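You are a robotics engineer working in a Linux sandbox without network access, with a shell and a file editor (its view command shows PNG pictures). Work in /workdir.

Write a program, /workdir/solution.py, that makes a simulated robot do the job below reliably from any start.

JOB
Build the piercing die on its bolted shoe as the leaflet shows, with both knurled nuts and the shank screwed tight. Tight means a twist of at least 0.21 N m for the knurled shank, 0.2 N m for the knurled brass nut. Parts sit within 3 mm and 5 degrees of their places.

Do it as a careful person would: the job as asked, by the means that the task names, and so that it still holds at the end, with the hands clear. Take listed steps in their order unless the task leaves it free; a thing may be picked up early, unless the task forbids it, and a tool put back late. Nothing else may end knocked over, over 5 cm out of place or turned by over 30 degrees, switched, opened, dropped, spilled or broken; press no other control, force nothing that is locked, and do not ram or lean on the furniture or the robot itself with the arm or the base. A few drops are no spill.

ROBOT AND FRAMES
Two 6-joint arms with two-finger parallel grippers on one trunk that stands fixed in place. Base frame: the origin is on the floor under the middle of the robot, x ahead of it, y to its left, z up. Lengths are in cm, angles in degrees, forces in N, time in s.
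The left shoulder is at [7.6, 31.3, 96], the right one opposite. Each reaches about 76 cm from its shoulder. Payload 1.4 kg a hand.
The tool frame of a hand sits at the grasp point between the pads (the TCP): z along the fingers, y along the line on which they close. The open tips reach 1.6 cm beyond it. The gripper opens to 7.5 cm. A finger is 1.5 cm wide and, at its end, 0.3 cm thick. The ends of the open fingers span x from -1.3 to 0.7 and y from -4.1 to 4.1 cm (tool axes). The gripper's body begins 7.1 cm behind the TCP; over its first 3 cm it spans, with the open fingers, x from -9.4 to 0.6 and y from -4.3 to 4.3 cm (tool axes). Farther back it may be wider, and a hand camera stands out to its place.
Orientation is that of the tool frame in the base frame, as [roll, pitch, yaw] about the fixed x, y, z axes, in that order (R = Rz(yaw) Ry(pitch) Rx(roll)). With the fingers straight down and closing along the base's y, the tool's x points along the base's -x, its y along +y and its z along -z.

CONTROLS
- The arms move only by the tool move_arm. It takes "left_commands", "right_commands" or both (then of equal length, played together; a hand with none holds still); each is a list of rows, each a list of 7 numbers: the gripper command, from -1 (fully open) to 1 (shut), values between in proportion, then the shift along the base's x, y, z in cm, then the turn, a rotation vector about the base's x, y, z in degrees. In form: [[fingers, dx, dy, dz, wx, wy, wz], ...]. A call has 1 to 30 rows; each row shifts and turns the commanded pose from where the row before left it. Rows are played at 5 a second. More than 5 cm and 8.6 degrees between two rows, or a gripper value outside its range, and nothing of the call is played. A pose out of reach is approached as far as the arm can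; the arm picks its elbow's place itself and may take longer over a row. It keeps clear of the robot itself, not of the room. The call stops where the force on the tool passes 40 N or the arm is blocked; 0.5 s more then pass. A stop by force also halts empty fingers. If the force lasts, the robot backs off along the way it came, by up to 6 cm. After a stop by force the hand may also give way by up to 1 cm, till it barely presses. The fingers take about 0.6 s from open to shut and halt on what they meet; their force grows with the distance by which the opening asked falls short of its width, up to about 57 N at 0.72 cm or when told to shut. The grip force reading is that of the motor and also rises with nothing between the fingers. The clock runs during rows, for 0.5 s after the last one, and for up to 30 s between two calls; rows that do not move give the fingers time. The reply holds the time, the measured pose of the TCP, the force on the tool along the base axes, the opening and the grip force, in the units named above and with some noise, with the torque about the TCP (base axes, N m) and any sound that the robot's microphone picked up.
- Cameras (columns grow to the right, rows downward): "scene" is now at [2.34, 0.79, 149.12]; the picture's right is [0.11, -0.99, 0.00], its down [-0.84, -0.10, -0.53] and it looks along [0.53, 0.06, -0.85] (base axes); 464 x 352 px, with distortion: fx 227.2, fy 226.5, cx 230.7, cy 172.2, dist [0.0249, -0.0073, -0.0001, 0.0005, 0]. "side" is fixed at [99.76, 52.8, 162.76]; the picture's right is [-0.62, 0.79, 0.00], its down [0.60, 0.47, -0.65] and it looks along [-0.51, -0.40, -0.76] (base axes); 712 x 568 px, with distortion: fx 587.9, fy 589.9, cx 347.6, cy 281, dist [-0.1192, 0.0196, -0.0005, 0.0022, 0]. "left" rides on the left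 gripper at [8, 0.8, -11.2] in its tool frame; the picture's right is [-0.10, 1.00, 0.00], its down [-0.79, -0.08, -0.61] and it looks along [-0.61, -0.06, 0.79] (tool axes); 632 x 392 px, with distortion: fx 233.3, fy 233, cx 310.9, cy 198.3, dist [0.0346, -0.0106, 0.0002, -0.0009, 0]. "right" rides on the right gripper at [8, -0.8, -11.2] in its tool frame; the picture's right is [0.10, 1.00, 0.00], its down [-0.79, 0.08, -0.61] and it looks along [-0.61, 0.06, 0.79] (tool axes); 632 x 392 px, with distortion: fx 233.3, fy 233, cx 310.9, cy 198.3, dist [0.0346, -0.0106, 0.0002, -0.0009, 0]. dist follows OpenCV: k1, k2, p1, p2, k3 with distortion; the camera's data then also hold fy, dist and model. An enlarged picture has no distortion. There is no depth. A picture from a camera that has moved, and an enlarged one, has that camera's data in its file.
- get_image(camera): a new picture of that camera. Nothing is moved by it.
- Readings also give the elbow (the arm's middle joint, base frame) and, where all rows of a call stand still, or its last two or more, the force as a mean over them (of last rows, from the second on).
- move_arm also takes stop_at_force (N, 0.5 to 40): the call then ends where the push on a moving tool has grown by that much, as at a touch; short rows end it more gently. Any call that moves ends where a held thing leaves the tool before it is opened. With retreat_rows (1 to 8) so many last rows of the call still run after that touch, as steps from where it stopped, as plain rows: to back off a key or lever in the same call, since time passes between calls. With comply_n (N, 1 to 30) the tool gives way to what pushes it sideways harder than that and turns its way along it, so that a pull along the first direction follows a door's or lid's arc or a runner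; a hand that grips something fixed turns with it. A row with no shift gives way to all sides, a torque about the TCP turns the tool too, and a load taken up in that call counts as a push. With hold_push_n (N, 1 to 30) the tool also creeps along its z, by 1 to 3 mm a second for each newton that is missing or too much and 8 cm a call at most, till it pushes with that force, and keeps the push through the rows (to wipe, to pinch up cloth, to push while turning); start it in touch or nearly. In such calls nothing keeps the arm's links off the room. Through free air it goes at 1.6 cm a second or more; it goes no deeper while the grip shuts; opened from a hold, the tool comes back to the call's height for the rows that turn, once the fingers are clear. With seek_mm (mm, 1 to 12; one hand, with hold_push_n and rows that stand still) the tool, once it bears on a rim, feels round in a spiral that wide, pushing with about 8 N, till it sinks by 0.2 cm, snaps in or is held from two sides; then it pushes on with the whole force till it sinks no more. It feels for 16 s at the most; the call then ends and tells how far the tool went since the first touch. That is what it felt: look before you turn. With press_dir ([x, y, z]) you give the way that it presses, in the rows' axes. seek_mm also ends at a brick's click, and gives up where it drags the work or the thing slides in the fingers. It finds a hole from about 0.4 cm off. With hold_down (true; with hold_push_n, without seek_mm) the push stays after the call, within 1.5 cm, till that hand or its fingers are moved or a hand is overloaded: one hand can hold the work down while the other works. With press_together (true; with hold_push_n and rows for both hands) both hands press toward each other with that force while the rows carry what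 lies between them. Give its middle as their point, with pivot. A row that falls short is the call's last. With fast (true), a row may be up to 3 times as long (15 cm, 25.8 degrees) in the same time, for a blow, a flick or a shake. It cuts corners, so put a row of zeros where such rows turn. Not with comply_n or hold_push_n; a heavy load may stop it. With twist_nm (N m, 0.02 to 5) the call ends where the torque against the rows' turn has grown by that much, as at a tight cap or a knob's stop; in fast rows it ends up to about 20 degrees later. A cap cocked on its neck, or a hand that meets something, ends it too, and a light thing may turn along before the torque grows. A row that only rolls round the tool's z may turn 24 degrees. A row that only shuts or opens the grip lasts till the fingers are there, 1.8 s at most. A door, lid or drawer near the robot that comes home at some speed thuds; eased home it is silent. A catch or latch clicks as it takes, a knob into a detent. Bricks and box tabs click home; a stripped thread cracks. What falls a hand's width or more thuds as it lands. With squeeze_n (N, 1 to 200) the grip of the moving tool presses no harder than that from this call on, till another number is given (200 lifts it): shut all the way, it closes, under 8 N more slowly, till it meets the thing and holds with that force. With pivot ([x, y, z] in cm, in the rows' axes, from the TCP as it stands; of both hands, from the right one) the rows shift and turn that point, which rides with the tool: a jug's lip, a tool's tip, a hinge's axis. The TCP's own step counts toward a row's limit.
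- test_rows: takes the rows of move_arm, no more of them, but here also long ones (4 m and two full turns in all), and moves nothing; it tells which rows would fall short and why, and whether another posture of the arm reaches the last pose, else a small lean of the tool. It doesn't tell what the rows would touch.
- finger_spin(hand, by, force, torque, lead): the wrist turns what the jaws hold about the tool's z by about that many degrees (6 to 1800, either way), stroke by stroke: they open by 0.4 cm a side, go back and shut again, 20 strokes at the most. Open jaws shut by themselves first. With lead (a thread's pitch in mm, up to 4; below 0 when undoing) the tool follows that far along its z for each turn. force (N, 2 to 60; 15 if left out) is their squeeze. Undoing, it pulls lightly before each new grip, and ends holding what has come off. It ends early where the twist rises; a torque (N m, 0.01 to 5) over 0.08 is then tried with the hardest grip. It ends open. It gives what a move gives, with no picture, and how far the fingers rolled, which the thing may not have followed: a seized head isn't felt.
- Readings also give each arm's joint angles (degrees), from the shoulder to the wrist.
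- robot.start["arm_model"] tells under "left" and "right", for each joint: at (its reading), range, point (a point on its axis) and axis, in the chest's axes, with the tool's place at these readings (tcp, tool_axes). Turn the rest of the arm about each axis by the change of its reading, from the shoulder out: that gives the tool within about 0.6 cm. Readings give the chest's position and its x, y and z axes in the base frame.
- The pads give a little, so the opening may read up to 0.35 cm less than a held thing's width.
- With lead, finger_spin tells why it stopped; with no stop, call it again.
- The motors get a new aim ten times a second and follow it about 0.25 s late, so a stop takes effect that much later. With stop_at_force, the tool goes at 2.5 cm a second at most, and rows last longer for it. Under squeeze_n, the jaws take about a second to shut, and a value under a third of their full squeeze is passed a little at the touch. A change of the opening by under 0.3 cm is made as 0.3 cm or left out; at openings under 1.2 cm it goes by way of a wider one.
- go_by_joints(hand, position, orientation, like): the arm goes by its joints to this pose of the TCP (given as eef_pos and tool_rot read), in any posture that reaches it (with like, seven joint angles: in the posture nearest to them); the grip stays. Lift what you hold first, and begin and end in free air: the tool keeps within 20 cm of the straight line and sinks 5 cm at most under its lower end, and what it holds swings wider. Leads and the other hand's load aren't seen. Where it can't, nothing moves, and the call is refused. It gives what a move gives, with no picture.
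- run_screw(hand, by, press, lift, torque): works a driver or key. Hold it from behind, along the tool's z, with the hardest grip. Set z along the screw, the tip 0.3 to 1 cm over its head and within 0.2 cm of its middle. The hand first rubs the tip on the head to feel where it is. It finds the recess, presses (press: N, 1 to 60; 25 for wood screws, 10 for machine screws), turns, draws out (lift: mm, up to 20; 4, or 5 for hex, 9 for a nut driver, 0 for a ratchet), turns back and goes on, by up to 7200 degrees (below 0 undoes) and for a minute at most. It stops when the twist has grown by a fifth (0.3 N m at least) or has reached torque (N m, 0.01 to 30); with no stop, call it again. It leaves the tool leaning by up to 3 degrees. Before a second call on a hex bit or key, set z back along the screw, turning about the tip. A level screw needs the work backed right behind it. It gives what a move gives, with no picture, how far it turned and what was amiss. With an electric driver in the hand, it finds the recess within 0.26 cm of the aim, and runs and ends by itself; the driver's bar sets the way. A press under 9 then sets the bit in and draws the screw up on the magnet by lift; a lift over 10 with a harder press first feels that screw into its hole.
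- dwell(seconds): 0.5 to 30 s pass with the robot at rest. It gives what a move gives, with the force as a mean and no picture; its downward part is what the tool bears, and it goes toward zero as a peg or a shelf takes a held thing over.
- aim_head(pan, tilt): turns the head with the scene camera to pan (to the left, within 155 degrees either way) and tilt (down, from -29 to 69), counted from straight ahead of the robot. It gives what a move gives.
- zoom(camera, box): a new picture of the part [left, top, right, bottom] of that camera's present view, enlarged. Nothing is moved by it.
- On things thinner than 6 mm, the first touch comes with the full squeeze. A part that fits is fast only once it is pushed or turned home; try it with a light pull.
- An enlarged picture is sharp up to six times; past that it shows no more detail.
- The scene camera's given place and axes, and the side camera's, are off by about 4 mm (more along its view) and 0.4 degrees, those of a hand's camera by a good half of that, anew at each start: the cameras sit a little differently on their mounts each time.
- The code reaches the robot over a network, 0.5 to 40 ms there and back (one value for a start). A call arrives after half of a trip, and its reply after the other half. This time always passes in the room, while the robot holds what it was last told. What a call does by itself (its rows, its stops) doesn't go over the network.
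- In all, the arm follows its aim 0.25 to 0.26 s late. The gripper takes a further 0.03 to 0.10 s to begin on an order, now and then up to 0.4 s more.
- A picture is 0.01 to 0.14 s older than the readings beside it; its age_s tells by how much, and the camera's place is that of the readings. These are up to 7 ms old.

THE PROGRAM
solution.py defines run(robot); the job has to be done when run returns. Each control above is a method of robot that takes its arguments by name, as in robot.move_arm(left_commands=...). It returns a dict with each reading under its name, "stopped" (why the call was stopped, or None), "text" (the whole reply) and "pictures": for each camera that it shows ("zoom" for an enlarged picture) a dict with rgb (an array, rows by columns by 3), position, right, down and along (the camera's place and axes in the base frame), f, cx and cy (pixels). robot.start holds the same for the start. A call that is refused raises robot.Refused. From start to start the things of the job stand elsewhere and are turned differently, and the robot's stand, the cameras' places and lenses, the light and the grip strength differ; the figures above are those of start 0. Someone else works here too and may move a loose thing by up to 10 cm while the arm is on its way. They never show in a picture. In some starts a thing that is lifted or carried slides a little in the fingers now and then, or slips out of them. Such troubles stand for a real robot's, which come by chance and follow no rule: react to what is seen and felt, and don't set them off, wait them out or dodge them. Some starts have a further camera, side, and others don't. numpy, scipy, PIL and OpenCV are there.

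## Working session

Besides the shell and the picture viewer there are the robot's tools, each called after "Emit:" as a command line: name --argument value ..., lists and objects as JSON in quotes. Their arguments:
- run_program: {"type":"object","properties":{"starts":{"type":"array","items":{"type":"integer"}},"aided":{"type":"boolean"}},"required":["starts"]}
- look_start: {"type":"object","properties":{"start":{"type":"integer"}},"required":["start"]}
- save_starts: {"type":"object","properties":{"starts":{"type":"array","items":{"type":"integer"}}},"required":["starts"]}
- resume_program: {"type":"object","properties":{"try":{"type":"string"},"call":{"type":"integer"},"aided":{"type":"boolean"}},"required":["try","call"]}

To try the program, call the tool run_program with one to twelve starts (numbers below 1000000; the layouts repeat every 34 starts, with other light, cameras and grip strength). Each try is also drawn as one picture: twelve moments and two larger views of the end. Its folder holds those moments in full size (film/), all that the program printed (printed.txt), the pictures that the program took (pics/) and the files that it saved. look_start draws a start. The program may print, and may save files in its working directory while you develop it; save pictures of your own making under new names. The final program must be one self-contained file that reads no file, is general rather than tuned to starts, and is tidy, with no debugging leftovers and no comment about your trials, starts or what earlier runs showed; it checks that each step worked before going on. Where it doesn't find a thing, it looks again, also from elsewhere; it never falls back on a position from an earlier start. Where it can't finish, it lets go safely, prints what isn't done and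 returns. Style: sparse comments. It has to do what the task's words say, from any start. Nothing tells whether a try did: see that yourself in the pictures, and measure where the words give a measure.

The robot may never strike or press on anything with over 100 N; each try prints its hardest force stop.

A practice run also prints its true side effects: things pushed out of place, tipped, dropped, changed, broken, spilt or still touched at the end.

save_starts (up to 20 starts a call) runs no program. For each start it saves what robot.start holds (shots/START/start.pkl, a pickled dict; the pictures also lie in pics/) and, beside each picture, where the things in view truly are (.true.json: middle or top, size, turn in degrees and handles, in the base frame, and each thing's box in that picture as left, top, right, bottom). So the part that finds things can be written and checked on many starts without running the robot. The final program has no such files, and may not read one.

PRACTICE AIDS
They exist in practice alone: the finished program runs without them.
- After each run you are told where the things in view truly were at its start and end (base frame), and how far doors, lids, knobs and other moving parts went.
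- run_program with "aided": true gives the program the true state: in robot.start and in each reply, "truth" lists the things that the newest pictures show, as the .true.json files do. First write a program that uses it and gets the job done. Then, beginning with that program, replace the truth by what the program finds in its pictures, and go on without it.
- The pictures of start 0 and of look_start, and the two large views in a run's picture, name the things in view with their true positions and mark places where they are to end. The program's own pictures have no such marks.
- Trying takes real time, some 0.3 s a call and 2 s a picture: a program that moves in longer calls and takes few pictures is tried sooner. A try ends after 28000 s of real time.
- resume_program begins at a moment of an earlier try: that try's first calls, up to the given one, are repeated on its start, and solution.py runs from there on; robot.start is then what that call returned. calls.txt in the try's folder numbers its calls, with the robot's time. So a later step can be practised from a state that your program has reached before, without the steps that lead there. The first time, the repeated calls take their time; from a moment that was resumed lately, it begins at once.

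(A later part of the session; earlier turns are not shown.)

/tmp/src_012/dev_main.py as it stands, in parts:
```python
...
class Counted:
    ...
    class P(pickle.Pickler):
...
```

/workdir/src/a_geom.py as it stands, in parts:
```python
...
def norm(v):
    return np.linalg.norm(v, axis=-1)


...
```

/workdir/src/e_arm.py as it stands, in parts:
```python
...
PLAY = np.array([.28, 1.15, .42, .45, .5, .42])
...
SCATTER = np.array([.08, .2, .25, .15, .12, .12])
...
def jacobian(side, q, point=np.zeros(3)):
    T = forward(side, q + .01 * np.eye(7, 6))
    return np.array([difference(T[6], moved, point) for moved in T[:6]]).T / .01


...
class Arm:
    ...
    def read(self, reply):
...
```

```bash
cd /workdir; grep -v "   move\|found \| look \|checkpoint" runs/013_start9/log.txt | awk '$1+0>=420 && $1+0<=680' | cut -c1-200
```

```text
422 455   before grip [ 0.06  0.08 -0.03  0.83  0.46 -0.33]
423 456   gripped 4.57 52.9 [ 0.18  0.16  0.05  0.87  0.42 -0.35]
428 466   hover [-0.07 -0.23 -0.08 -0.09  0.14  0.22] 3.9
430 468   steered [ 0.07 -0.01  0.18  0.58 -0.18  0.1 ] 0.9
431 469   dipped [-0.06 -0.05 -0.27  0.45  0.24  0.09]
432 471   dipped [-0.08 -0.06 -0.79  0.45  0.24  0.08]
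433 472   lowered [ 0.03 -0.01  0.4  -0.03 -0.04 -0.15] 
434 473   lowered [ 0.03  0.09  0.07  0.33 -0.4   0.21] 
436 475   check stripper 1.00 [ 0.    0.07  0.04  0.25 -0.08  0.12] hand [ 0.01 -0.   -0.05  0.15 -0.06 -0.1 ]
436 475 NUT -4 right cost 0.9 tilt -10 [45.11  1.62 74.  ] [ 0. -0.  1.] final
445 488   before grip [ 0.09  0.1   0.22  0.1   0.25 -0.14]
446 490   gripped 2.37 53.3 [ 0.17  0.19  0.44  0.26  0.11 -0.14]
453 496   hover [ 0.1   0.13  0.52  0.2  -0.51  0.22] 1.8
455 500   steered [-0.04 -0.02 -0.23 -0.33 -0.05  1.26] 0.8
456 501   dipped [ 0.17  0.16  0.1  -0.03 -0.77  1.35]
457 502   dipped [ 0.17  0.15  0.08 -0.45 -0.92  1.47]
459 502   probed [ 0.22  0.1   0.1  -0.37 -0.63  1.47]
462 505   hover [ 0.18  0.1  -0.38 -0.48 -0.12  1.51] 5.5
467 510   steered [-0.01  0.01 -0.13 -0.89  0.05  1.74] 1.0
469 510   hover [-0.06  0.06 -0.18 -0.77  0.15  1.76] 1.8
470 512   steered [-0.04 -0.01 -0.09 -0.88 -0.12  1.38] 0.8
472 512   hover [-0.03 -0.01 -0.11 -0.92 -0.07  1.41] 0.8
473 515   dipped [-0.   -0.04 -0.71 -1.07 -0.12  1.43]
475 516   check nut 0.74 [ 0.03 -0.05  0.82  0.14 -0.2  -0.  ] hand [ 0.04 -0.02  0.04 -0.05 -0.05 -0.04]
477 520   check nut 0.77 [-0.   -0.03  0.75  0.36  0.11  0.  ] hand [-0.58 -0.19 -0.08 -0.19  0.26  0.06]
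481 523   check nut 0.65 [ 0.01 -0.02  0.74  0.14  0.29 -0.  ] hand [ 0.13  0.1   0.28  0.13 -0.25 -0.04]
482 527   stroke 0 0  torque 14.13 2.32 17.2 [ 0.41  3.97 -6.38  3.82 -1.38 -0.78]
486 531   check nut 0.62 [-0.   -0.02  0.69  0.32 -0.2   0.  ] hand [ 0.03  0.06  0.06 -0.01  0.07  0.05]
487 534   stroke 1 0  torque 10.16 2.12 0.0 [ 0.29  4.09 -4.27  2.2  -1.29 -0.5 ]
491 539   check nut 0.63 [ 0.   -0.02  0.69  0.33 -0.15  0.  ] hand [ 0.02  0.09  0.14 -0.05  0.03  0.14]
492 542   stroke 2 0  torque 10.15 2.12 0.0 [ 0.32  3.56 -2.7   1.65 -1.32 -0.36]
496 546   check nut 0.65 [ 0.01 -0.02  0.68  0.16 -0.09  0.  ] hand [-0.04  0.09  0.08 -0.16  0.2   0.02]
497 550   stroke 3 0  torque 11.27 2.12 0.0 [ 0.43  3.94 -3.01  1.95 -1.65 -0.61]
501 554   check nut 0.64 [ 0.01 -0.02  0.69  0.26 -0.21 -0.  ] hand [-0.03  0.07  0.1  -0.04  0.18  0.04]
502 556 TROUBLE 
522 562 survey for []
524 569   check nut 0.75 [-0.   -0.02  0.69  0.37 -0.04  0.  ] hand [-0.13  0.04  0.07 -0.21  0.22 -0.03]
526 572   check nut 0.66 [ 0.01 -0.02  0.68  0.13 -0.06  0.  ] hand [-0.4  -0.15 -0.28 -0.26  0.19  0.02]
526 572 TROUBLE 
546 580 survey for []
548 587   check nut 0.73 [-0.01 -0.01  0.68  0.41 -0.03 -0.  ] hand [-0.03  0.11  0.1  -0.09 -0.17 -0.02]
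550 589   poor lock 0.37
550 589   check nut 0.65 [-0.01 -0.03  0.71  0.16 -0.3   0.  ] hand [-0.86 -0.23 -0.99 -0.65  1.82  0.03]
550 589 TROUBLE 
570 598 survey for []
572 605   check nut 0.74 [-0.01 -0.02  0.69  0.41 -0.08  0.  ] hand [-0.05  0.09  0.09 -0.11 -0.16 -0.07]
574 607   check nut 0.66 [-0.01 -0.02  0.69  0.24 -0.13  0.  ] hand [-0.31 -0.12 -0.04 -0.    0.14  0.09]
578 610   check nut 0.67 [ 0.02 -0.02  0.68  0.1   0.21  0.  ] hand [ 0.35  0.15  0.13  0.16 -0.15  0.1 ]
579 614   stroke 0 0  torque 15.67 2.18 0.2 [ 0.28  4.91 -7.16  1.48 -1.5  -0.86]
583 618   check nut 0.67 [ 0.01 -0.02  0.69  0.13  0.1   0.  ] hand [ 0.07  0.03  0.01 -0.11  0.13  0.06]
584 621   stroke 1 0  torque 21.38 2.4 20.6 [ 0.52  4.06 -6.12  3.68 -1.74 -0.96]
588 626   check nut 0.70 [ 0.01 -0.02  0.63  0.24  0.08 -0.  ] hand [0.05 0.11 0.15 0.04 0.02 0.04]
589 629    >> move_arm stopped in row 10 (right hand): the held thing left the tool; the commanded pose is now the measured one | right joints allow a turn about the tool's z of: [60.0, -170.0] / stop
589 629 TROUBLE 
609 636 survey for []
611 643   check nut 0.73 [-0.01 -0.02  0.6   0.35 -0.02  0.  ] hand [-0.14  0.15 -0.03 -0.07  0.13  0.02]
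613 646   check nut 0.61 [ 0.01 -0.02  0.6   0.27 -0.17  0.  ] hand [-0.07 -0.09 -0.27 -0.11  0.34 -0.05]
617 648   check nut 0.67 [ 0.01 -0.02  0.59  0.16  0.15  0.  ] hand [ 0.18 -0.06  0.24  0.05 -0.21 -0.04]
618 652   stroke 0 0  torque 2.09 2.37 15.2 [-0.07  0.98 -0.3   0.51 -0.64 -0.27]
622 656   check nut 0.71 [ 0.01 -0.03  0.56  0.09 -0.08  0.  ] hand [ 0.04  0.14  0.01  0.02 -0.07  0.07]
623 659   stroke 1 0  torque -0.61 2.38 15.5 [ 0.19 -0.12  0.25  0.54 -0.37 -0.04]
626 663   check nut 0.70 [-0.   -0.03  0.5   0.15 -0.05  0.  ] hand [-0.01  0.02 -0.09 -0.15  0.04 -0.01]
627 666   stroke 2 0  torque -3.02 2.39 19.7 [-0.01 -0.14  1.24  0.37 -0.43 -0.03]
630 670   check nut 0.71 [-0.   -0.03  0.45  0.05 -0.01  0.  ] hand [-0.04  0.04 -0.03 -0.2   0.07 -0.06]
631 673   stroke 3 0  torque 0.60 2.4 20.8 [ 0.07  0.31 -0.01  0.77 -0.66 -0.1 ]
634 677   check nut 0.70 [-0.   -0.03  0.41  0.16 -0.01  0.  ] hand [-0.02  0.05  0.02 -0.03  0.02 -0.09]
635 680   stroke 4 0  torque -5.66 2.38 16.1 [ 0.03 -0.32  2.23 -0.38 -0.38 -0.07]
639 685   check nut 0.74 [ 0.   -0.03  0.36  0.18 -0.16  0.  ] hand [ 0.03  0.06 -0.05 -0.08  0.    0.03]
640 689   stroke 5 0  torque -8.89 2.38 16.7 [-0.02 -1.23  3.05 -1.32 -0.52  0.25]
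644 693   check nut 0.71 [-0.   -0.03  0.3   0.16 -0.1   0.  ] hand [ 0.03  0.05 -0.   -0.07 -0.01 -0.01]
645 696   stroke 6 0  torque -5.28 2.39 19.8 [-0.01  0.09  2.32 -0.41 -0.35 -0.25]
649 700   check nut 0.71 [-0.01 -0.03  0.24  0.17  0.12 -0.  ] hand [ 0.05  0.03  0.04 -0.16 -0.11 -0.  ]
650 704   stroke 7 0  torque -1.87 2.4 20.5 [ 0.07  0.02  0.91  0.41 -0.71 -0.47]
654 708   check nut 0.67 [ 0.01 -0.03  0.17  0.11  0.08 -0.  ] hand [-0.03 -0.03  0.11 -0.2   0.14  0.18]
655 712   stroke 8 0  torque -4.87 2.36 15.8 [ 0.11 -0.    2.11 -0.43 -0.56 -0.1 ]
659 716   check nut 0.69 [ 0.01 -0.03  0.13  0.12  0.16 -0.  ] hand [-0.01  0.01  0.06 -0.08  0.11 -0.01]
660 719   stroke 9 0  torque 0.53 2.37 15.5 [ 0.09 -0.12 -0.24  0.19 -0.22 -0.31]
664 724   check nut 0.69 [ 0.01 -0.03  0.06  0.02  0.09  0.  ] hand [ 0.14 -0.16 -0.04 -0.21  0.18 -0.26]
665 726   stroke 10 0 firm torque 3.32 2.37 53.2 [-0.03 -1.14  1.81 -1.56  0.35 -0.57]
667 728   check nut 0.74 [ 0.01 -0.02  0.07  0.18  0.05 -0.  ] hand [-0.04  0.19  0.05  0.04 -0.09  0.22]
667 728 NUT 4 right cost 2.8 tilt 25 [ 61.51 -43.79  74.  ] [ 0. -0.  1.] final
676 738   before grip [ 0.24 -0.02  0.14 -0.32 -0.3   0.07]
677 739   gripped 2.33 53.7 [ 0.34 -0.04  0.27 -0.36 -0.43  0.08]
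```

```bash
cd /workdir; for s in 0 1 3 9; do echo "== $s"; grep -B5 -A1 "stroke.*firm" runs/013_start$s/log.txt | grep "stroke\|check" | cut -c1-130; done; grep -h "firm\|stroke" runs/012_start6/log.txt | tail -22 | cut -c1-160
```

```text
== 0
272 349   stroke 9 0  torque 0.15 2.38 16.2 [-0.23 -0.21  0.46 -0.3   0.28 -0.04]
275 352   check nut 0.64 [-0.01 -0.03  0.05 -0.07  0.03  0.  ] hand [ 0.04  0.04 -0.04 -0.17 -0.1   0.04]
276 355   stroke 10 0 firm torque 0.17 2.36 56.9 [-0.17 -0.02  0.04 -0.31  0.13 -0.74]
277 356   stroke 10 4 firm torque 0.48 2.36 56.9 [-0.16 -0.37  0.78 -0.73  0.01 -0.68]
349 492   stroke 9 42  torque 0.12 2.4 22.2 [-0.32  0.2  -0.08 -0.08 -0.08 -0.45]
351 495   check nut 0.80 [ 0.   -0.04  0.02  0.17 -0.02  0.  ] hand [ 0.07  0.07  0.03 -0.14 -0.37 -0.09]
352 498   stroke 10 0 firm torque 0.62 2.34 57.5 [-0.35 -0.02  0.2  -0.59  0.39 -2.94]
== 1
419 562   stroke 10 0  torque 0.30 2.38 20.9 [-0.11 -0.03  0.3  -0.41 -0.11 -1.29]
421 564   check nut 0.79 [ 0.03 -0.01  0.05  0.39  0.02 -0.  ] hand [ 0.04  0.08  0.02  0.08 -0.23 -0.  ]
422 566   stroke 11 0 firm torque 0.42 2.38 58.2 [-0.15 -0.05  0.47 -0.79  0.18 -1.6 ]
480 672   stroke 9 28  torque 0.28 2.38 20.1 [-0.26 -0.09 -0.27  0.6   0.09 -1.25]
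483 676   check nut 0.86 [ 0.03 -0.01  0.02  0.39  0.11  0.  ] hand [-0.12 -0.01 -0.01  0.09 -0.08 -0.03]
484 678   stroke 10 0 firm torque -0.05 2.3 57.6 [-0.24  0.52 -0.88  0.69  0.03 -1.22]
485 680   stroke 10 4 firm torque 0.49 2.3 57.7 [-0.2   0.36 -0.64  0.08 -0.03 -3.67]
2284 2446   check shank 0.72 [ 0.02 -0.02  0.04 -0.34  0.18 -0.  ] hand [ 0.03 -0.1   0.05  0.26  0.13  0.37]
2285 2451   stroke 11 0 firm torque 0.35 3.04 53.8 [-0.23  0.77 -0.65  0.05  0.39 -3.13]
== 3
303 418   stroke 9 0  torque 0.31 2.37 15.3 [ 0.01 -0.14  0.92 -1.13  0.01 -0.47]
305 419   check nut 0.72 [ 0.03 -0.02  0.06  0.12 -0.12  0.  ] hand [ 0.    0.07  0.01  0.24 -0.07 -0.02]
306 422   stroke 10 0 firm torque 0.23 2.33 58.3 [-0.07 -0.15  0.77 -0.69  0.08 -0.11]
307 423   stroke 10 4 firm torque 0.30 2.33 58.0 [-0.12 -0.12  0.82 -0.8  -0.13 -0.39]
308 425   stroke 10 8 firm torque 0.26 2.33 58.2 [-0.02 -0.1   0.84 -0.82  0.04 -0.28]
309 426   stroke 10 12 firm torque 0.23 2.33 58.0 [-0.03 -0.11  0.85 -0.87 -0.07 -0.26]
310 428   stroke 10 16 firm torque 0.26 2.33 58.0 [-0.01 -0.13  0.83 -0.94 -0.21 -0.67]
367 529   stroke 9 0  torque 0.40 2.37 15.2 [ 0.07 -0.34  0.97 -1.13  0.12 -0.44]
369 531   check nut 0.83 [ 0.03 -0.02  0.06 -0.02 -0.01 -0.  ] hand [ 0.04 -0.06 -0.04  0.02 -0.03 -0.12]
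370 534   stroke 10 0 firm torque 0.68 2.33 58.7 [ 0.2  -0.48  1.47 -1.17  0.22 -0.56]
== 9
664 724   check nut 0.69 [ 0.01 -0.03  0.06  0.02  0.09  0.  ] hand [ 0.14 -0.16 -0.04 -0.21  0.18 -0.26]
665 726   stroke 10 0 firm torque 3.32 2.37 53.2 [-0.03 -1.14  1.81 -1.56  0.35 -0.57]
761 857   check nut 0.78 [ 0.01 -0.01  0.2   0.03  0.14 -0.  ] hand [-0.08  0.32 -0.07  0.16 -0.04  0.15]
762 860   stroke 13 0 firm torque -0.03 2.34 53.5 [-0.04 -0.52 -0.1   1.24 -0.8   0.4 ]
763 862   stroke 13 4 firm torque 0.57 2.33 52.9 [ 0.   -0.83  0.44  1.04 -0.79 -0.05]
```

```bash
cd /workdir; grep "stroke" runs/013_start0/log.txt runs/013_start1/log.txt | cut -c15-150 | head -90
```

```text
0/log.txt:237 277   stroke 0 0  torque -0.05 2.36 15.7 [ 0.03 -0.05  0.08 -0.19 -0.17 -0.03]
0/log.txt:242 286   stroke 1 0  torque 0.32 2.39 21.0 [ 0.01  0.12 -0.67  0.26  0.17 -0.24]
0/log.txt:245 294   stroke 2 0  torque -0.14 2.38 16.6 [-0.07 -0.13  0.37 -0.32 -0.09 -0.21]
0/log.txt:249 302   stroke 3 0  torque 0.13 2.36 15.1 [-0.17  0.24 -0.22 -0.03  0.15 -0.03]
0/log.txt:252 310   stroke 4 0  torque -0.02 2.4 21.7 [-0.11  0.26  0.08 -0.62  0.91  0.08]
0/log.txt:255 317   stroke 5 0  torque -0.08 2.36 14.6 [-0.16  0.09  0.32 -0.48  0.53 -0.21]
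0/log.txt:260 326   stroke 6 0  torque -0.30 2.4 21.6 [-0.13  0.02  0.65 -1.01  0.21  0.1 ]
0/log.txt:264 334   stroke 7 0  torque -0.09 2.36 15.1 [-0.01 -0.01  0.14 -0.38  0.14  0.09]
0/log.txt:268 343   stroke 8 0  torque 0.12 2.39 21.4 [-0.12  0.21 -0.32 -0.06  0.33  0.17]
0/log.txt:272 349   stroke 9 0  torque 0.15 2.38 16.2 [-0.23 -0.21  0.46 -0.3   0.28 -0.04]
0/log.txt:276 355   stroke 10 0 firm torque 0.17 2.36 56.9 [-0.17 -0.02  0.04 -0.31  0.13 -0.74]
0/log.txt:277 356   stroke 10 4 firm torque 0.48 2.36 56.9 [-0.16 -0.37  0.78 -0.73  0.01 -0.68]
0/log.txt:319 422   stroke 0 0  torque -0.13 2.4 16.9 [-0.1  -0.32  0.29 -0.43  0.15  0.01]
0/log.txt:322 429   stroke 1 0  torque -0.07 2.36 15.6 [-0.18 -0.2   0.22 -0.37  0.04 -0.15]
0/log.txt:325 437   stroke 2 0  torque -0.10 2.4 22.2 [-0.19 -0.22  0.17 -0.31  0.2   0.13]
0/log.txt:328 444   stroke 3 0  torque 0.01 2.36 15.3 [-0.15 -0.01 -0.04 -0.21  0.05 -0.07]
0/log.txt:331 452   stroke 4 0  torque -0.19 2.4 21.3 [-0.16 -0.24  0.47 -0.55  0.04  0.14]
0/log.txt:334 459   stroke 5 0  torque -0.25 2.36 15.4 [-0.28 -0.33  0.64 -0.83  0.24  0.16]
0/log.txt:337 467   stroke 6 0  torque 0.03 2.39 20.8 [-0.11  0.04 -0.03 -0.14  0.07 -0.12]
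0/log.txt:340 474   stroke 7 0  torque -0.16 2.38 16.8 [-0.21 -0.19  0.46 -0.72  0.05 -0.  ]
0/log.txt:343 482   stroke 8 0  torque -0.16 2.36 19.5 [-0.1  -0.11  0.3  -0.67  0.04  0.26]
0/log.txt:346 488   stroke 9 0  torque -0.03 2.4 21.8 [-0.1   0.12 -0.02  0.06  0.25  0.05]
0/log.txt:347 489   stroke 9 14  torque -0.03 2.4 22.3 [-0.17  0.01  0.25 -0.5   0.29  0.1 ]
0/log.txt:348 490   stroke 9 28  torque 0.09 2.36 19.5 [-0.34  0.38 -0.43  0.07  0.15  0.13]
0/log.txt:349 492   stroke 9 42  torque 0.12 2.4 22.2 [-0.32  0.2  -0.08 -0.08 -0.08 -0.45]
0/log.txt:352 498   stroke 10 0 firm torque 0.62 2.34 57.5 [-0.35 -0.02  0.2  -0.59  0.39 -2.94]
1/log.txt:384 484   stroke 0 0  torque -0.12 2.38 21.8 [-0.16 -0.31  0.49 -0.51 -0.05 -0.13]
1/log.txt:387 492   stroke 1 0  torque -0.03 2.38 16.4 [-0.06 -0.25  0.56 -0.66 -0.02 -0.65]
1/log.txt:391 500   stroke 2 0  torque -0.17 2.38 21.2 [-0.07 -0.45  0.72 -0.91  0.13 -0.23]
1/log.txt:394 508   stroke 3 0  torque -0.13 2.38 21.8 [-0.05 -0.1   0.69 -0.91  0.11 -0.2 ]
1/log.txt:397 515   stroke 4 0  torque -0.23 2.38 15.8 [-0.16 -0.35  1.09 -1.25 -0.1  -0.3 ]
1/log.txt:400 523   stroke 5 0  torque -0.19 2.42 22.3 [-0.07 -0.13  0.74 -1.14 -0.06 -0.01]
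1/log.txt:403 530   stroke 6 0  torque -0.15 2.38 15.2 [-0.15 -0.11  0.84 -1.02  0.02 -0.27]
1/log.txt:407 538   stroke 7 0  torque -0.18 2.42 21.9 [ 0.07 -0.21  0.93 -1.14 -0.17 -0.32]
1/log.txt:410 546   stroke 8 0  torque -0.19 2.38 15.2 [-0.11 -0.4   0.79 -1.01  0.13 -0.18]
1/log.txt:413 552   stroke 9 0  torque 0.08 2.38 21.9 [-0.02 -0.1   0.34 -0.4   0.15 -0.06]
1/log.txt:414 553   stroke 9 14  torque 0.02 2.38 21.7 [-0.08 -0.02  0.3  -0.46  0.17 -0.12]
1/log.txt:415 554   stroke 9 28  torque 0.07 2.38 19.9 [-0.16 -0.37  0.77 -0.69 -0.09 -1.32]
1/log.txt:416 556   stroke 9 42  torque -0.15 2.38 20.6 [-0.03 -0.33  0.79 -0.85 -0.18 -0.3 ]
1/log.txt:419 562   stroke 10 0  torque 0.30 2.38 20.9 [-0.11 -0.03  0.3  -0.41 -0.11 -1.29]
1/log.txt:422 566   stroke 11 0 firm torque 0.42 2.38 58.2 [-0.15 -0.05  0.47 -0.79  0.18 -1.6 ]
1/log.txt:447 600   stroke 0 0  torque -0.24 2.38 21.9 [-0.15 -0.33  0.89 -1.04  0.06 -0.12]
1/log.txt:451 608   stroke 1 0  torque -0.12 2.38 21.6 [-0.2  -0.39  0.59 -0.58 -0.14 -0.39]
1/log.txt:454 616   stroke 2 0  torque -0.09 2.38 15.5 [-0.08 -0.34  0.22 -0.5   0.72 -0.  ]
1/log.txt:458 624   stroke 3 0  torque -0.05 2.42 22.5 [-0.15 -0.2   0.45 -0.43  0.13 -0.43]
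1/log.txt:462 632   stroke 4 0  torque -0.14 2.38 15.2 [-0.18 -0.48  0.49 -0.6   0.33 -0.2 ]
1/log.txt:465 640   stroke 5 0  torque -0.11 2.42 22.4 [-0.15 -0.32  0.45 -0.62  0.12 -0.24]
1/log.txt:468 648   stroke 6 0  torque 0.14 2.38 14.9 [-0.11  0.16 -0.32  0.14  0.23 -0.26]
1/log.txt:471 655   stroke 7 0  torque 0.05 2.38 21.7 [-0.07 -0.04  0.02 -0.14  0.16 -0.36]
1/log.txt:474 662   stroke 8 0  torque -0.01 2.38 16.3 [-0.14 -0.09  0.23 -0.39  0.35 -0.3 ]
1/log.txt:478 669   stroke 9 0  torque -0.15 2.38 21.9 [-0.23  0.23 -0.95  1.43 -0.07 -0.55]
1/log.txt:479 671   stroke 9 14  torque 0.02 2.38 21.8 [-0.23 -0.02 -0.47  1.12  0.39 -0.3 ]
1/log.txt:480 672   stroke 9 28  torque 0.28 2.38 20.1 [-0.26 -0.09 -0.27  0.6   0.09 -1.25]
1/log.txt:484 678   stroke 10 0 firm torque -0.05 2.3 57.6 [-0.24  0.52 -0.88  0.69  0.03 -1.22]
1/log.txt:485 680   stroke 10 4 firm torque 0.49 2.3 57.7 [-0.2   0.36 -0.64  0.08 -0.03 -3.67]
1/log.txt:2233 2343   stroke 0 0  torque -0.52 3.08 21.0 [ 0.13 -1.86  1.82 -1.8   0.69 -0.6 ]
1/log.txt:2238 2354   stroke 1 0  torque -0.62 3.16 28.4 [-0.23 -1.96  2.22 -2.01  0.31 -0.6 ]
1/log.txt:2243 2365   stroke 2 0  torque -0.60 3.08 26.9 [-0.21 -1.53  2.1  -2.42  0.85 -0.37]
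1/log.txt:2248 2376   stroke 3 0  torque -0.69 3.16 27.9 [-0.23 -1.64  2.32 -2.64  0.66 -0.26]
1/log.txt:2253 2387   stroke 4 0  torque -0.81 3.12 28.6 [-0.2  -1.75  2.67 -2.69  0.29 -0.  ]
1/log.txt:2258 2397   stroke 5 0  torque -0.74 3.08 20.3 [-0.17 -1.56  2.59 -2.55 -0.33 -0.24]
1/log.txt:2263 2406   stroke 6 0  torque -0.72 3.16 29.5 [-0.04 -1.81  2.46 -2.32 -0.11 -0.27]
1/log.txt:2267 2415   stroke 7 0  torque -0.80 3.08 22.8 [-0.01 -1.62  2.75 -2.73  0.09 -0.11]
1/log.txt:2271 2425   stroke 8 0  torque -0.89 3.16 28.7 [-0.08 -1.96  3.09 -2.82 -0.32 -0.22]
1/log.txt:2275 2435   stroke 9 0  torque -0.38 3.08 27.2 [-0.19 -1.61  2.57 -1.99  0.19 -2.05]
1/log.txt:2280 2443   stroke 10 0  torque 0.28 3.16 29.4 [-0.74  0.13  0.24 -0.34  0.63 -1.4 ]
1/log.txt:2285 2451   stroke 11 0 firm torque 0.35 3.04 53.8 [-0.23  0.77 -0.65  0.05  0.39 -3.13]
```

```bash
cd /workdir; head -62 runs/014_start3/log.txt | cut -c1-150
```

```text
1 3 up         14 cmd [ 5. 80. 85.] lag [-0.  -0.5 -0.7  0.6  0.3  0.2] cart [-0.1   0.12  0.52  0.07 -0.66  0.25]
2 6 out        10 cmd [40. 44. 76.] lag [-0.1  0.9 -0.9 -0.5  0.2  0.2] cart [ 0.48 -0.23 -0.23 -0.08 -0.5   0.13]
3 7 zero       1 cmd [40. 44. 76.] lag [-0.1  0.9 -0.9 -0.5  0.2  0.2] cart [ 0.49 -0.22 -0.23 -0.08 -0.5   0.13]
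4 7 zero       1 cmd [40. 44. 76.] lag [-0.1  0.9 -0.9 -0.5  0.2  0.2] cart [ 0.49 -0.21 -0.23 -0.08 -0.5   0.13]
5 10 zero10     10 cmd [40. 44. 76.] lag [-0.1  0.9 -0.9 -0.5  0.2  0.2] cart [ 0.49 -0.21 -0.23 -0.08 -0.5   0.13]
6 11 roll       1 cmd [40. 44. 76.] lag [-0.1  0.9 -0.8 -0.5  0.3 -0.1] cart [ 0.48 -0.16 -0.28  0.14 -0.48 -0.12]
7 11 roll       1 cmd [40. 44. 76.] lag [-0.1  0.9 -0.8 -0.4  0.2  0.5] cart [ 0.41 -0.23 -0.28 -0.1  -0.28  0.4 ]
8 12 roll       1 cmd [40. 44. 76.] lag [-0.1  0.7 -0.4 -0.4  0.3 -0.2] cart [ 0.31 -0.13 -0.32  0.25 -0.2  -0.22]
9 15 tiny10     10 cmd [40. 44. 76.] lag [-0.1  0.7 -0.4 -0.4  0.3 -0.2] cart [ 0.31 -0.14 -0.32  0.25 -0.2  -0.22]
10 17 small10    10 cmd [40. 44. 76.] lag [-0.1  0.7 -0.4 -0.4  0.1 -0.2] cart [ 0.32 -0.11 -0.32  0.17 -0.17 -0.25]
11 18 j2         4 cmd [43. 44. 76.] lag [-0.   0.8  0.1 -0.1  0.2 -0.1] cart [ 0.06  0.01 -0.67  0.49  0.67 -0.03]
12 20 j2         4 cmd [40. 44. 76.] lag [ 0.  -1.3  0.  -0.1  0.1 -0. ] cart [-0.04  0.04  1.02 -0.41 -1.34  0.01]
13 21 null-      1 cmd [45.3 34.  82. ] lag [-0.2  0.3  0.7  0.   0.2  0. ] cart [-0.16 -0.03 -0.56  0.53  0.87 -0.05]
14 22 zero       1 cmd [45.3 34.  82. ] lag [-0.1  0.3  0.7  0.1  0.1 -0. ] cart [-0.18  0.03 -0.57  0.48  1.   -0.09]
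15 22 zero       1 cmd [45.3 34.  82. ] lag [-0.1  0.3  0.7  0.1  0.1 -0. ] cart [-0.18  0.03 -0.57  0.48  1.   -0.09]
16 25 zero10     10 cmd [45.3 34.  82. ] lag [-0.1  0.3  0.7  0.1  0.1 -0. ] cart [-0.18  0.03 -0.57  0.48  1.   -0.09]
17 26 roll       1 cmd [45.3 34.  82. ] lag [-0.   0.1  0.   0.2  0.1 -0.2] cart [-0.06  0.06 -0.09  0.26  0.22 -0.17]
18 26 roll       1 cmd [45.3 34.  82. ] lag [-0.1  0.1  0.6 -0.2  0.1  0.3] cart [-0.06 -0.03 -0.34  0.17  0.47  0.28]
19 27 roll       1 cmd [45.3 34.  82. ] lag [-0.   0.1  0.6 -0.2  0.  -0.2] cart [-0.04  0.02 -0.34  0.25  0.44 -0.21]
20 30 tiny10     10 cmd [45.3 34.  82. ] lag [-0.1  0.1  0.6 -0.2  0.1 -0.2] cart [-0.05  0.01 -0.34  0.34  0.41 -0.27]
21 32 small10    10 cmd [45.3 34.  82. ] lag [-0.1 -0.1  1.1 -0.6  0.1 -0.3] cart [-0.01  0.01 -0.39  0.3   0.32 -0.27]
22 34 j2         4 cmd [48.3 34.  82. ] lag [-0.   1.1 -0.3  0.1  0.1 -0. ] cart [ 0.09 -0.02 -0.74  0.39  0.81 -0.05]
23 35 j2         4 cmd [45.3 34.  82. ] lag [-0.  -0.6 -0.7  0.3  0.1 -0.1] cart [ 0.    0.01  0.78 -0.27 -0.97 -0.07]
24 36 null+      1 cmd [37.9 48.  73.6] lag [ 0.  -0.8 -0.1 -0.3 -0.  -0.1] cart [ 0.09 -0.02  0.71 -0.41 -1.15 -0.04]
25 37 zero       1 cmd [37.9 48.  73.6] lag [-0.  -0.8 -0.3 -0.2  0.1 -0. ] cart [ 0.11 -0.03  0.8  -0.37 -1.27 -0.  ]
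26 38 zero       1 cmd [37.9 48.  73.6] lag [-0.  -0.8 -0.3 -0.2  0.1 -0. ] cart [ 0.11 -0.03  0.8  -0.37 -1.27 -0.  ]
27 40 zero10     10 cmd [37.9 48.  73.6] lag [-0.  -0.7 -0.3 -0.2  0.1 -0. ] cart [ 0.12 -0.03  0.72 -0.33 -1.18 -0.  ]
28 41 roll       1 cmd [37.9 48.  73.6] lag [-0.  -0.7 -0.4  0.   0.  -0.5] cart [ 0.07  0.    0.76 -0.2  -1.12 -0.49]
29 42 roll       1 cmd [37.9 48.  73.6] lag [-0.2 -0.7 -0.4  0.   0.2  0.6] cart [-0.   -0.19  0.76 -0.38 -1.05  0.36]
30 42 roll       1 cmd [37.9 48.  73.6] lag [ 0.  -0.5 -0.8  0.4 -0.  -0.2] cart [ 0.03  0.01  0.77 -0.28 -0.88 -0.16]
31 45 tiny10     10 cmd [37.9 48.  73.6] lag [ 0.  -0.5 -0.8  0.3 -0.  -0.2] cart [ 0.07 -0.01  0.78 -0.32 -0.97 -0.16]
32 48 small10    10 cmd [37.9 48.  73.6] lag [ 0.  -0.5 -0.7  0.3 -0.  -0.2] cart [ 0.05  0.02  0.73 -0.27 -0.88 -0.16]
33 49 j2         4 cmd [40.9 48.  73.6] lag [ 0.1  1.4 -0.8  0.5  0.   0. ] cart [ 0.11  0.01 -0.72  0.37  1.01  0.08]
34 50 j2         4 cmd [37.9 48.  73.6] lag [-0.  -1.2  0.2 -0.3  0.1 -0. ] cart [-0.02  0.    0.87 -0.39 -1.26 -0.02]
35 51 null-2     1 cmd [38.9 46.  74.8] lag [-0.  -0.3 -1.8  0.9  0.1  0.1] cart [ 0.11 -0.04  1.02 -0.33 -1.11  0.08]
36 52 null-2     1 cmd [40. 44. 76.] lag [ 0.   0.7 -1.1  1.  -0.   0. ] cart [-0.05  0.04 -0.08  0.16  0.58  0.08]
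37 52 null-2     1 cmd [41.1 42.  77.2] lag [ 0.1  1.7 -2.6  1.9 -0.   0. ] cart [ 0.05  0.03 -0.18  0.31  0.91  0.08]
38 53 null-2     1 cmd [42.1 40.  78.4] lag [ 0.   1.2 -1.4  1.1 -0.1 -0. ] cart [ 0.   -0.   -0.37  0.24  0.89 -0.02]
39 54 null-2     1 cmd [43.2 38.  79.6] lag [-0.2  1.2 -1.4  1.1  0.1  0.1] cart [-0.04 -0.1  -0.34  0.39  0.79 -0.06]
40 55 null-2     1 cmd [44.2 36.  80.8] lag [ 0.   1.9 -2.5  1.8  0.   0. ] cart [ 0.03 -0.   -0.47  0.43  1.16  0.01]
41 55 null+2     1 cmd [43.2 38.  79.6] lag [-0.1  0.9 -0.5  0.7  0.   0.1] cart [-0.1  -0.01 -0.5   0.37  1.01  0.01]
42 56 null+2     1 cmd [42.1 40.  78.4] lag [-0.1 -0.2  1.5 -0.5  0.   0.1] cart [-0.19  0.02 -0.54  0.28  0.77  0.01]
43 57 null+2     1 cmd [41.1 42.  77.2] lag [ 0.  -1.   0.6 -0.8  0.   0. ] cart [ 0.1  -0.    0.58 -0.42 -1.17  0.08]
44 58 null+2     1 cmd [40. 44. 76.] lag [ 0.  -1.6  1.5 -1.5 -0.  -0. ] cart [ 0.1  -0.03  0.63 -0.55 -1.5  -0.02]
45 58 null+2     1 cmd [38.9 46.  74.8] lag [-0.1 -1.   0.3 -0.5 -0.  -0. ] cart [ 0.01 -0.14  0.64 -0.43 -1.08 -0.16]
46 59 null+2     1 cmd [37.9 48.  73.6] lag [-0.  -1.4  1.2 -1.2 -0.  -0. ] cart [ 0.04 -0.05  0.6  -0.51 -1.33 -0.06]
47 62 null-slow  10 cmd [45.3 34.  82. ] lag [-0.1  0.4  0.3  0.2  0.   0. ] cart [-0.13 -0.02 -0.47  0.33  0.84 -0.06]
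48 65 null+slow  10 cmd [37.9 48.  73.6] lag [-0.1 -1.1  0.4 -0.6 -0.   0. ] cart [ 0.03 -0.08  0.72 -0.46 -1.24 -0.06]
49 68 back       14 cmd [  0. 100.  80.] lag [-0.3 -0.6  0.2  0.8  0.3  0.3] cart [-0.28  0.36  0.21  0.5  -0.06  0.  ]
50 71 up         14 cmd [ 5. 80. 85.] lag [ 0.4 -1.1  0.2  0.  -0.2 -0.5] cart [-0.29  0.07  0.42  0.22 -0.88 -0.22]
51 74 out        10 cmd [40. 44. 76.] lag [-0.   0.1  0.6 -1.1 -0.1  0. ] cart [ 0.31  0.07 -0.29  0.05 -0.41 -0.03]
52 75 zero       1 cmd [40. 44. 76.] lag [-0.   0.2  0.4 -0.3 -0.1  0. ] cart [ 0.05 -0.03 -0.33 -0.19  0.25 -0.03]
53 75 zero       1 cmd [40. 44. 76.] lag [-0.   0.2  0.4 -0.3 -0.1  0. ] cart [ 0.05 -0.03 -0.33 -0.19  0.25 -0.03]
54 78 zero10     10 cmd [40. 44. 76.] lag [-0.   0.2  0.4 -0.3 -0.1  0. ] cart [ 0.05 -0.03 -0.33 -0.19  0.25 -0.03]
55 79 roll       1 cmd [40. 44. 76.] lag [-0.   0.   0.6 -0.4 -0.2 -0.6] cart [ 0.02 -0.03 -0.26 -0.04  0.2  -0.62]
56 79 roll       1 cmd [40. 44. 76.] lag [-0.   0.1  0.6 -0.3 -0.1  0.3] cart [-0.01 -0.06 -0.35 -0.31  0.31  0.23]
57 80 roll       1 cmd [40. 44. 76.] lag [ 0.   0.   0.6 -0.4 -0.1 -0.5] cart [ 0.01  0.01 -0.26 -0.04  0.2  -0.52]
58 83 tiny10     10 cmd [40. 44. 76.] lag [ 0.   0.   0.6 -0.4 -0.2 -0.5] cart [ 0.    0.01 -0.26 -0.04  0.2  -0.52]
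59 85 small10    10 cmd [40. 44. 76.] lag [ 0.   0.   0.6 -0.3 -0.2 -0.5] cart [-0.04 -0.   -0.27 -0.07  0.29 -0.52]
60 86 j2         4 cmd [43. 44. 76.] lag [ 0.1  0.8 -0.3  0.3 -0.3 -0.3] cart [-0.   -0.   -0.5  -0.42  0.7  -0.35]
61 88 j2         4 cmd [40. 44. 76.] lag [ 0.  -0.9 -0.4  0.3 -0.2 -0.2] cart [-0.07 -0.04  0.88  0.24 -0.98 -0.25]
62 88 null-      1 cmd [45.3 34.  82. ] lag [-0.   1.1 -0.4  0.5 -0.1 -0.1] cart [ 0.   -0.05 -0.72 -0.48  1.1  -0.15]
```

```bash
cd /workdir; cat > /tmp/f.py <<'E'
import re,numpy as np,sys
np.set_printoptions(precision=2,suppress=True,linewidth=200)
for s in (0,1,3,9):
    B=[];P=[]
    for l in open('/workdir/runs/013_start%d/log.txt'%s):
        if '   move' in l and int(l.split()[0])<1000:
            a=re.findall(r'\[(.*?)\]',l);B.append(np.array(a[2].split(),float));P.append(np.array(a[3].split(),float))
    B=np.array(B);P=np.array(P)
    print(s,len(B),'bias mean',B.mean(0),'sd',B.std(0),'max',abs(B).max(0),'play',P.mean(0),P.std(0))
E
python3 /tmp/f.py; cat /tmp/e.py; cat /tmp/a.py
```

```text
0 584 bias mean [ 0.04  0.12  0.19 -0.13  0.02 -0.16] sd [0.14 0.35 0.53 0.42 0.21 0.17] max [0.35 1.36 3.55 2.53 0.9  0.69] play [0.23 1.03 0.42 0.45 0.49 0.33] [0.02 0.07 0.03 0.07 0.08 0.03]
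1 570 bias mean [ 0.11 -0.16  0.52 -0.16  0.05  0.14] sd [0.18 0.45 0.7  0.65 0.55 0.29] max [0.72 2.33 4.53 2.57 3.53 0.98] play [0.27 1.03 0.57 0.39 0.43 0.29] [0.04 0.1  0.1  0.05 0.13 0.04]
3 610 bias mean [ 0.01  0.16  0.28 -0.17  0.06  0.07] sd [0.17 0.54 1.07 0.84 0.34 0.25] max [0.59 2.8  3.28 2.1  1.72 0.8 ] play [0.27 0.98 0.47 0.52 0.43 0.34] [0.02 0.12 0.04 0.1  0.09 0.05]
9 596 bias mean [ 0.05  0.22 -0.15  0.06 -0.16 -0.04] sd [0.15 1.07 1.35 0.85 0.26 0.17] max [0.41 4.04 8.05 5.15 0.89 0.65] play [0.28 0.94 0.44 0.52 0.41 0.36] [0.02 0.16 0.07 0.12 0.03 0.02]
exec(open('/tmp/a.py').read().split("if __name__")[0])
import re
np.set_printoptions(precision=2,suppress=True,linewidth=250)
R=[]
for s in (0,1,3,9):
    run='013_start%d'%s;H=history(run);L=open('/workdir/runs/%s/log.txt'%run).read().split('\n')
    tags={}
    for a,b in zip(L,L[1:]):
        m=re.match(r'(\d+) (\d+)\s+move \[(.*?)\] lag \[(.*?)\] bias \[(.*?)\] play \[(.*?)\]',a)
        if m: tags.setdefault(int(m.group(2)),[]).append(([np.array(m.group(k).split(),float) for k in (3,4,5,6)],b))
    for h in H:
        t=tags.get(int('%.0f'%h['t']))
        if not t: continue
        (way,lag,bias,play),nxt=t.pop(0)
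        touch=any(w in nxt for w in ('dipped','lowered','stroke','set down','pressed','before grip')) or h['kw'].get('fast')
        R.append(dict(s=s,n=h['n'],t=h['t'],way=way,res=lag,bias=bias,play=play,touch=touch,lag=h['aims'][-1]-h['q'],lag0=h['aims'][0]-h['q0'],daim=h['aims'][-1]-h['aims'][0],dq=h['q']-h['q0'],q=h['q'],rows=len(h['aims'])-1,aims=h['aims']))
pickle.dump(R,open('/tmp/R.pkl','wb'));print(len(R))
F=[r for r in R if not r['touch']]
for lo,hi in ((20,35),(35,45),(45,55),(55,70),(70,90),(90,140)):
    print('elbow',lo,hi)
    for j in (1,2,3):
        out=[]
        for w in (-1,1):
            for big in (0,1):
                v=np.array([r['lag'][j] for r in F if lo<=r['q'][2]<hi and r['way'][j]==w and (r['rows']>2)==big and abs(r['dq'][j])>.3])
                out.append('%+d%s %5.2f±%.2f(%3d)'%(w,'SB'[big],v.mean(),v.std(),len(v)) if len(v) else '')
        v=np.array([r['dq'][j] for r in F if lo<=r['q'][2]<hi and r['way'][j]==0]);out.append('still dq %.2f±%.2f(%d)'%(v.mean(),v.std(),len(v)) if len(v) else '')
        print('  J%d'%(j+1),' | '.join(out))
exec(open('/workdir/tools/lib.py').read())
import sys
def moves(run):
    f=open('/workdir/runs/%s/moves.pkl'%run,'rb');out=[]
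    while True:
        try: out.append(pickle.load(f))
        except EOFError: return out
def meas(r,n): return frame(r[n+'_eef_pos'],Rotation.from_euler('xyz',r[n+'_tool_rot'],degrees=True).as_matrix())
def history(run):
    s=run.split('start')[1];st=pickle.load(open('/workdir/shots/%s/start.pkl'%s,'rb'))
    cmd={n:meas(st,n) for n in('left','right')};prev={n:inverse(1 if n=='left' else -1,cmd[n]) for n in cmd};ok={n:True for n in cmd};H=[]
    for name,kw,r in moves(run):
        for n in cmd:
            side=1 if n=='left' else -1
            q=inverse(side,meas(r,n));rows=kw.get(n+'_commands');aims=[inverse(side,cmd[n])]
            for row in rows or []:
                cmd[n]=frame(cmd[n][:3,3]+row[1:4],turn(row[4:])@cmd[n][:3,:3]);aims.append(inverse(side,cmd[n]))
            mine=rows or kw.get('hand')==n
            if mine and (len(kw)>1): ok[n]=False
            if mine and r['stopped'] and 'measured' in r['stopped']: cmd[n]=meas(r,n);ok[n]=True;aims[-1]=q
            if mine: H.append(dict(n=n,t=r['t'],aims=np.array(aims),q0=prev[n],q=q,ok=ok[n],kw=kw,r=r,force=np.array(r[n+'_ft_force'])))
            prev[n]=q
    return H
if __name__=='__main__':
    np.set_printoptions(precision=2,suppress=True,linewidth=250)
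    for h in history(sys.argv[1]):
        if float(sys.argv[2])<=h['t']<=float(sys.argv[3]): print('%s %.0f %2d %d'%(h['n'][0],h['t'],len(h['aims'])-1,h['ok']),'daim',h['aims'][-1]-h['aims'][0],'dq',h['q']-h['q0'],'lag',h['aims'][-1]-h['q'])
```

```bash
cd /workdir; cat > /tmp/g.py <<'E'
exec(open('/workdir/tools/lib.py').read())
np.set_printoptions(precision=2,suppress=True,linewidth=250)
R=pickle.load(open('/tmp/R.pkl','rb'))
seqs={}
for r in R: seqs.setdefault((r['s'],r['n']),[]).append(r)
for S in seqs.values():
    b,p=np.zeros(6),PLAY
    for r in S:
        r['u']=r['res']+p*r['way']-b; b,p=r['bias'],r['play']
        r['J']=jacobian(1 if r['n']=='left' else -1,r['q'])
NULL=np.array([0,.53,1,.6,0,0])
def run(tol=.1,q0=.02,q1=.01,qmax=.3,prior=np.array([.15,.3,.2,.2,.2,.15]),decay=1e9,sc=1,clip=9,full=False):
    out=[]
    for S in seqs.values():
        b,p=np.zeros(6),PLAY.copy();P=np.array([np.diag([s**2,(.15*x)**2]) for s,x in zip(prior,PLAY)])
        for r in S:
            big=abs(r['dq']).max();k=np.exp(-big/decay);b=b*k;P[:,0,0]=P[:,0,0]*k*k+prior**2*(1-k*k);P[:,0,1]*=k;P[:,1,0]*=k
            P[:,0,0]+=np.minimum(q0+q1*big,qmax)**2
            w=r['way'];res=(r['u']-(p*w-b))*(w!=0)
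            if r['touch']: continue
            if r['rows']<=3: out.append((r['q'][2],norm((r['J']@res)[:3]),norm((r['J']@(r['res']*(w!=0)))[:3]),*res))
            vague=tol/(.45*np.sin(np.radians(r['q'][2]-13.8)/2))*NULL
            for j in np.flatnonzero(w):
                h=np.array([1,-w[j]]);g=P[j]@h/(h@P[j]@h+(sc*SCATTER[j])**2+vague[j]**2)
                b[j]=np.clip(b[j]-g[0]*res[j],-clip*PLAY[j],clip*PLAY[j]);p[j]=np.clip(p[j]-g[1]*res[j],.4*PLAY[j],2*PLAY[j]);P[j]=P[j]-np.outer(g,h@P[j])+np.diag([0,.01*PLAY[j]])**2
    o=np.array(out);m=lambda v:np.mean(np.minimum(v,.5))
    return np.array([[m(o[(o[:,0]>=lo)&(o[:,0]<hi),c]) for lo,hi in ((20,45),(45,55),(55,70),(70,90),(90,140))] for c in ((1,2) if full else (1,))]).squeeze()*10
print(run(full=True))
for kw in (dict(tol=0),dict(tol=.05),dict(tol=.2),dict(q0=0,q1=0,prior=np.zeros(6)),dict(q0=0,q1=0),dict(q0=0,q1=0,decay=30),dict(q0=.02,q1=0,decay=30),dict(q0=.05,q1=0,decay=30),dict(q0=.02,q1=0,decay=100),dict(q0=.02,q1=0,decay=10),dict(q0=.02,q1=0,decay=30,clip=.8),dict(q0=.02,q1=0,decay=30,tol=.05),dict(q0=.02,q1=0,decay=30,tol=0),dict(q0=.04,q1=0,decay=30,tol=.05,clip=1)): print(run(**kw),kw)
E
python3 /tmp/g.py
```

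```text
[[2.42 1.58 1.76 1.99 1.96]
 [2.3  1.57 1.7  1.94 1.93]]
[2.29 1.56 1.7  1.9  1.94] {'tol': 0}
[2.31 1.55 1.71 1.92 1.94] {'tol': 0.05}
[2.58 1.66 1.87 2.13 2.03] {'tol': 0.2}
[3.21 2.43 2.64 3.15 3.47] {'q0': 0, 'q1': 0, 'prior': array([0., 0., 0., 0., 0., 0.])}
[2.95 2.18 2.56 3.   3.16] {'q0': 0, 'q1': 0}
[2.76 1.77 1.93 2.15 2.17] {'q0': 0, 'q1': 0, 'decay': 30}
[2.75 1.76 1.92 2.12 2.14] {'q0': 0.02, 'q1': 0, 'decay': 30}
[2.7  1.74 1.88 2.03 2.04] {'q0': 0.05, 'q1': 0, 'decay': 30}
[2.63 1.66 1.84 2.11 2.1 ] {'q0': 0.02, 'q1': 0, 'decay': 100}
[2.9  1.94 2.05 2.26 2.33] {'q0': 0.02, 'q1': 0, 'decay': 10}
[2.78 1.82 2.06 2.44 2.87] {'q0': 0.02, 'q1': 0, 'decay': 30, 'clip': 0.8}
[2.56 1.68 1.81 2.   2.06] {'q0': 0.02, 'q1': 0, 'decay': 30, 'tol': 0.05}
[2.41 1.65 1.75 1.95 2.03] {'q0': 0.02, 'q1': 0, 'decay': 30, 'tol': 0}
[2.62 1.76 1.94 2.29 2.75] {'q0': 0.04, 'q1': 0, 'decay': 30, 'tol': 0.05, 'clip': 1}
```

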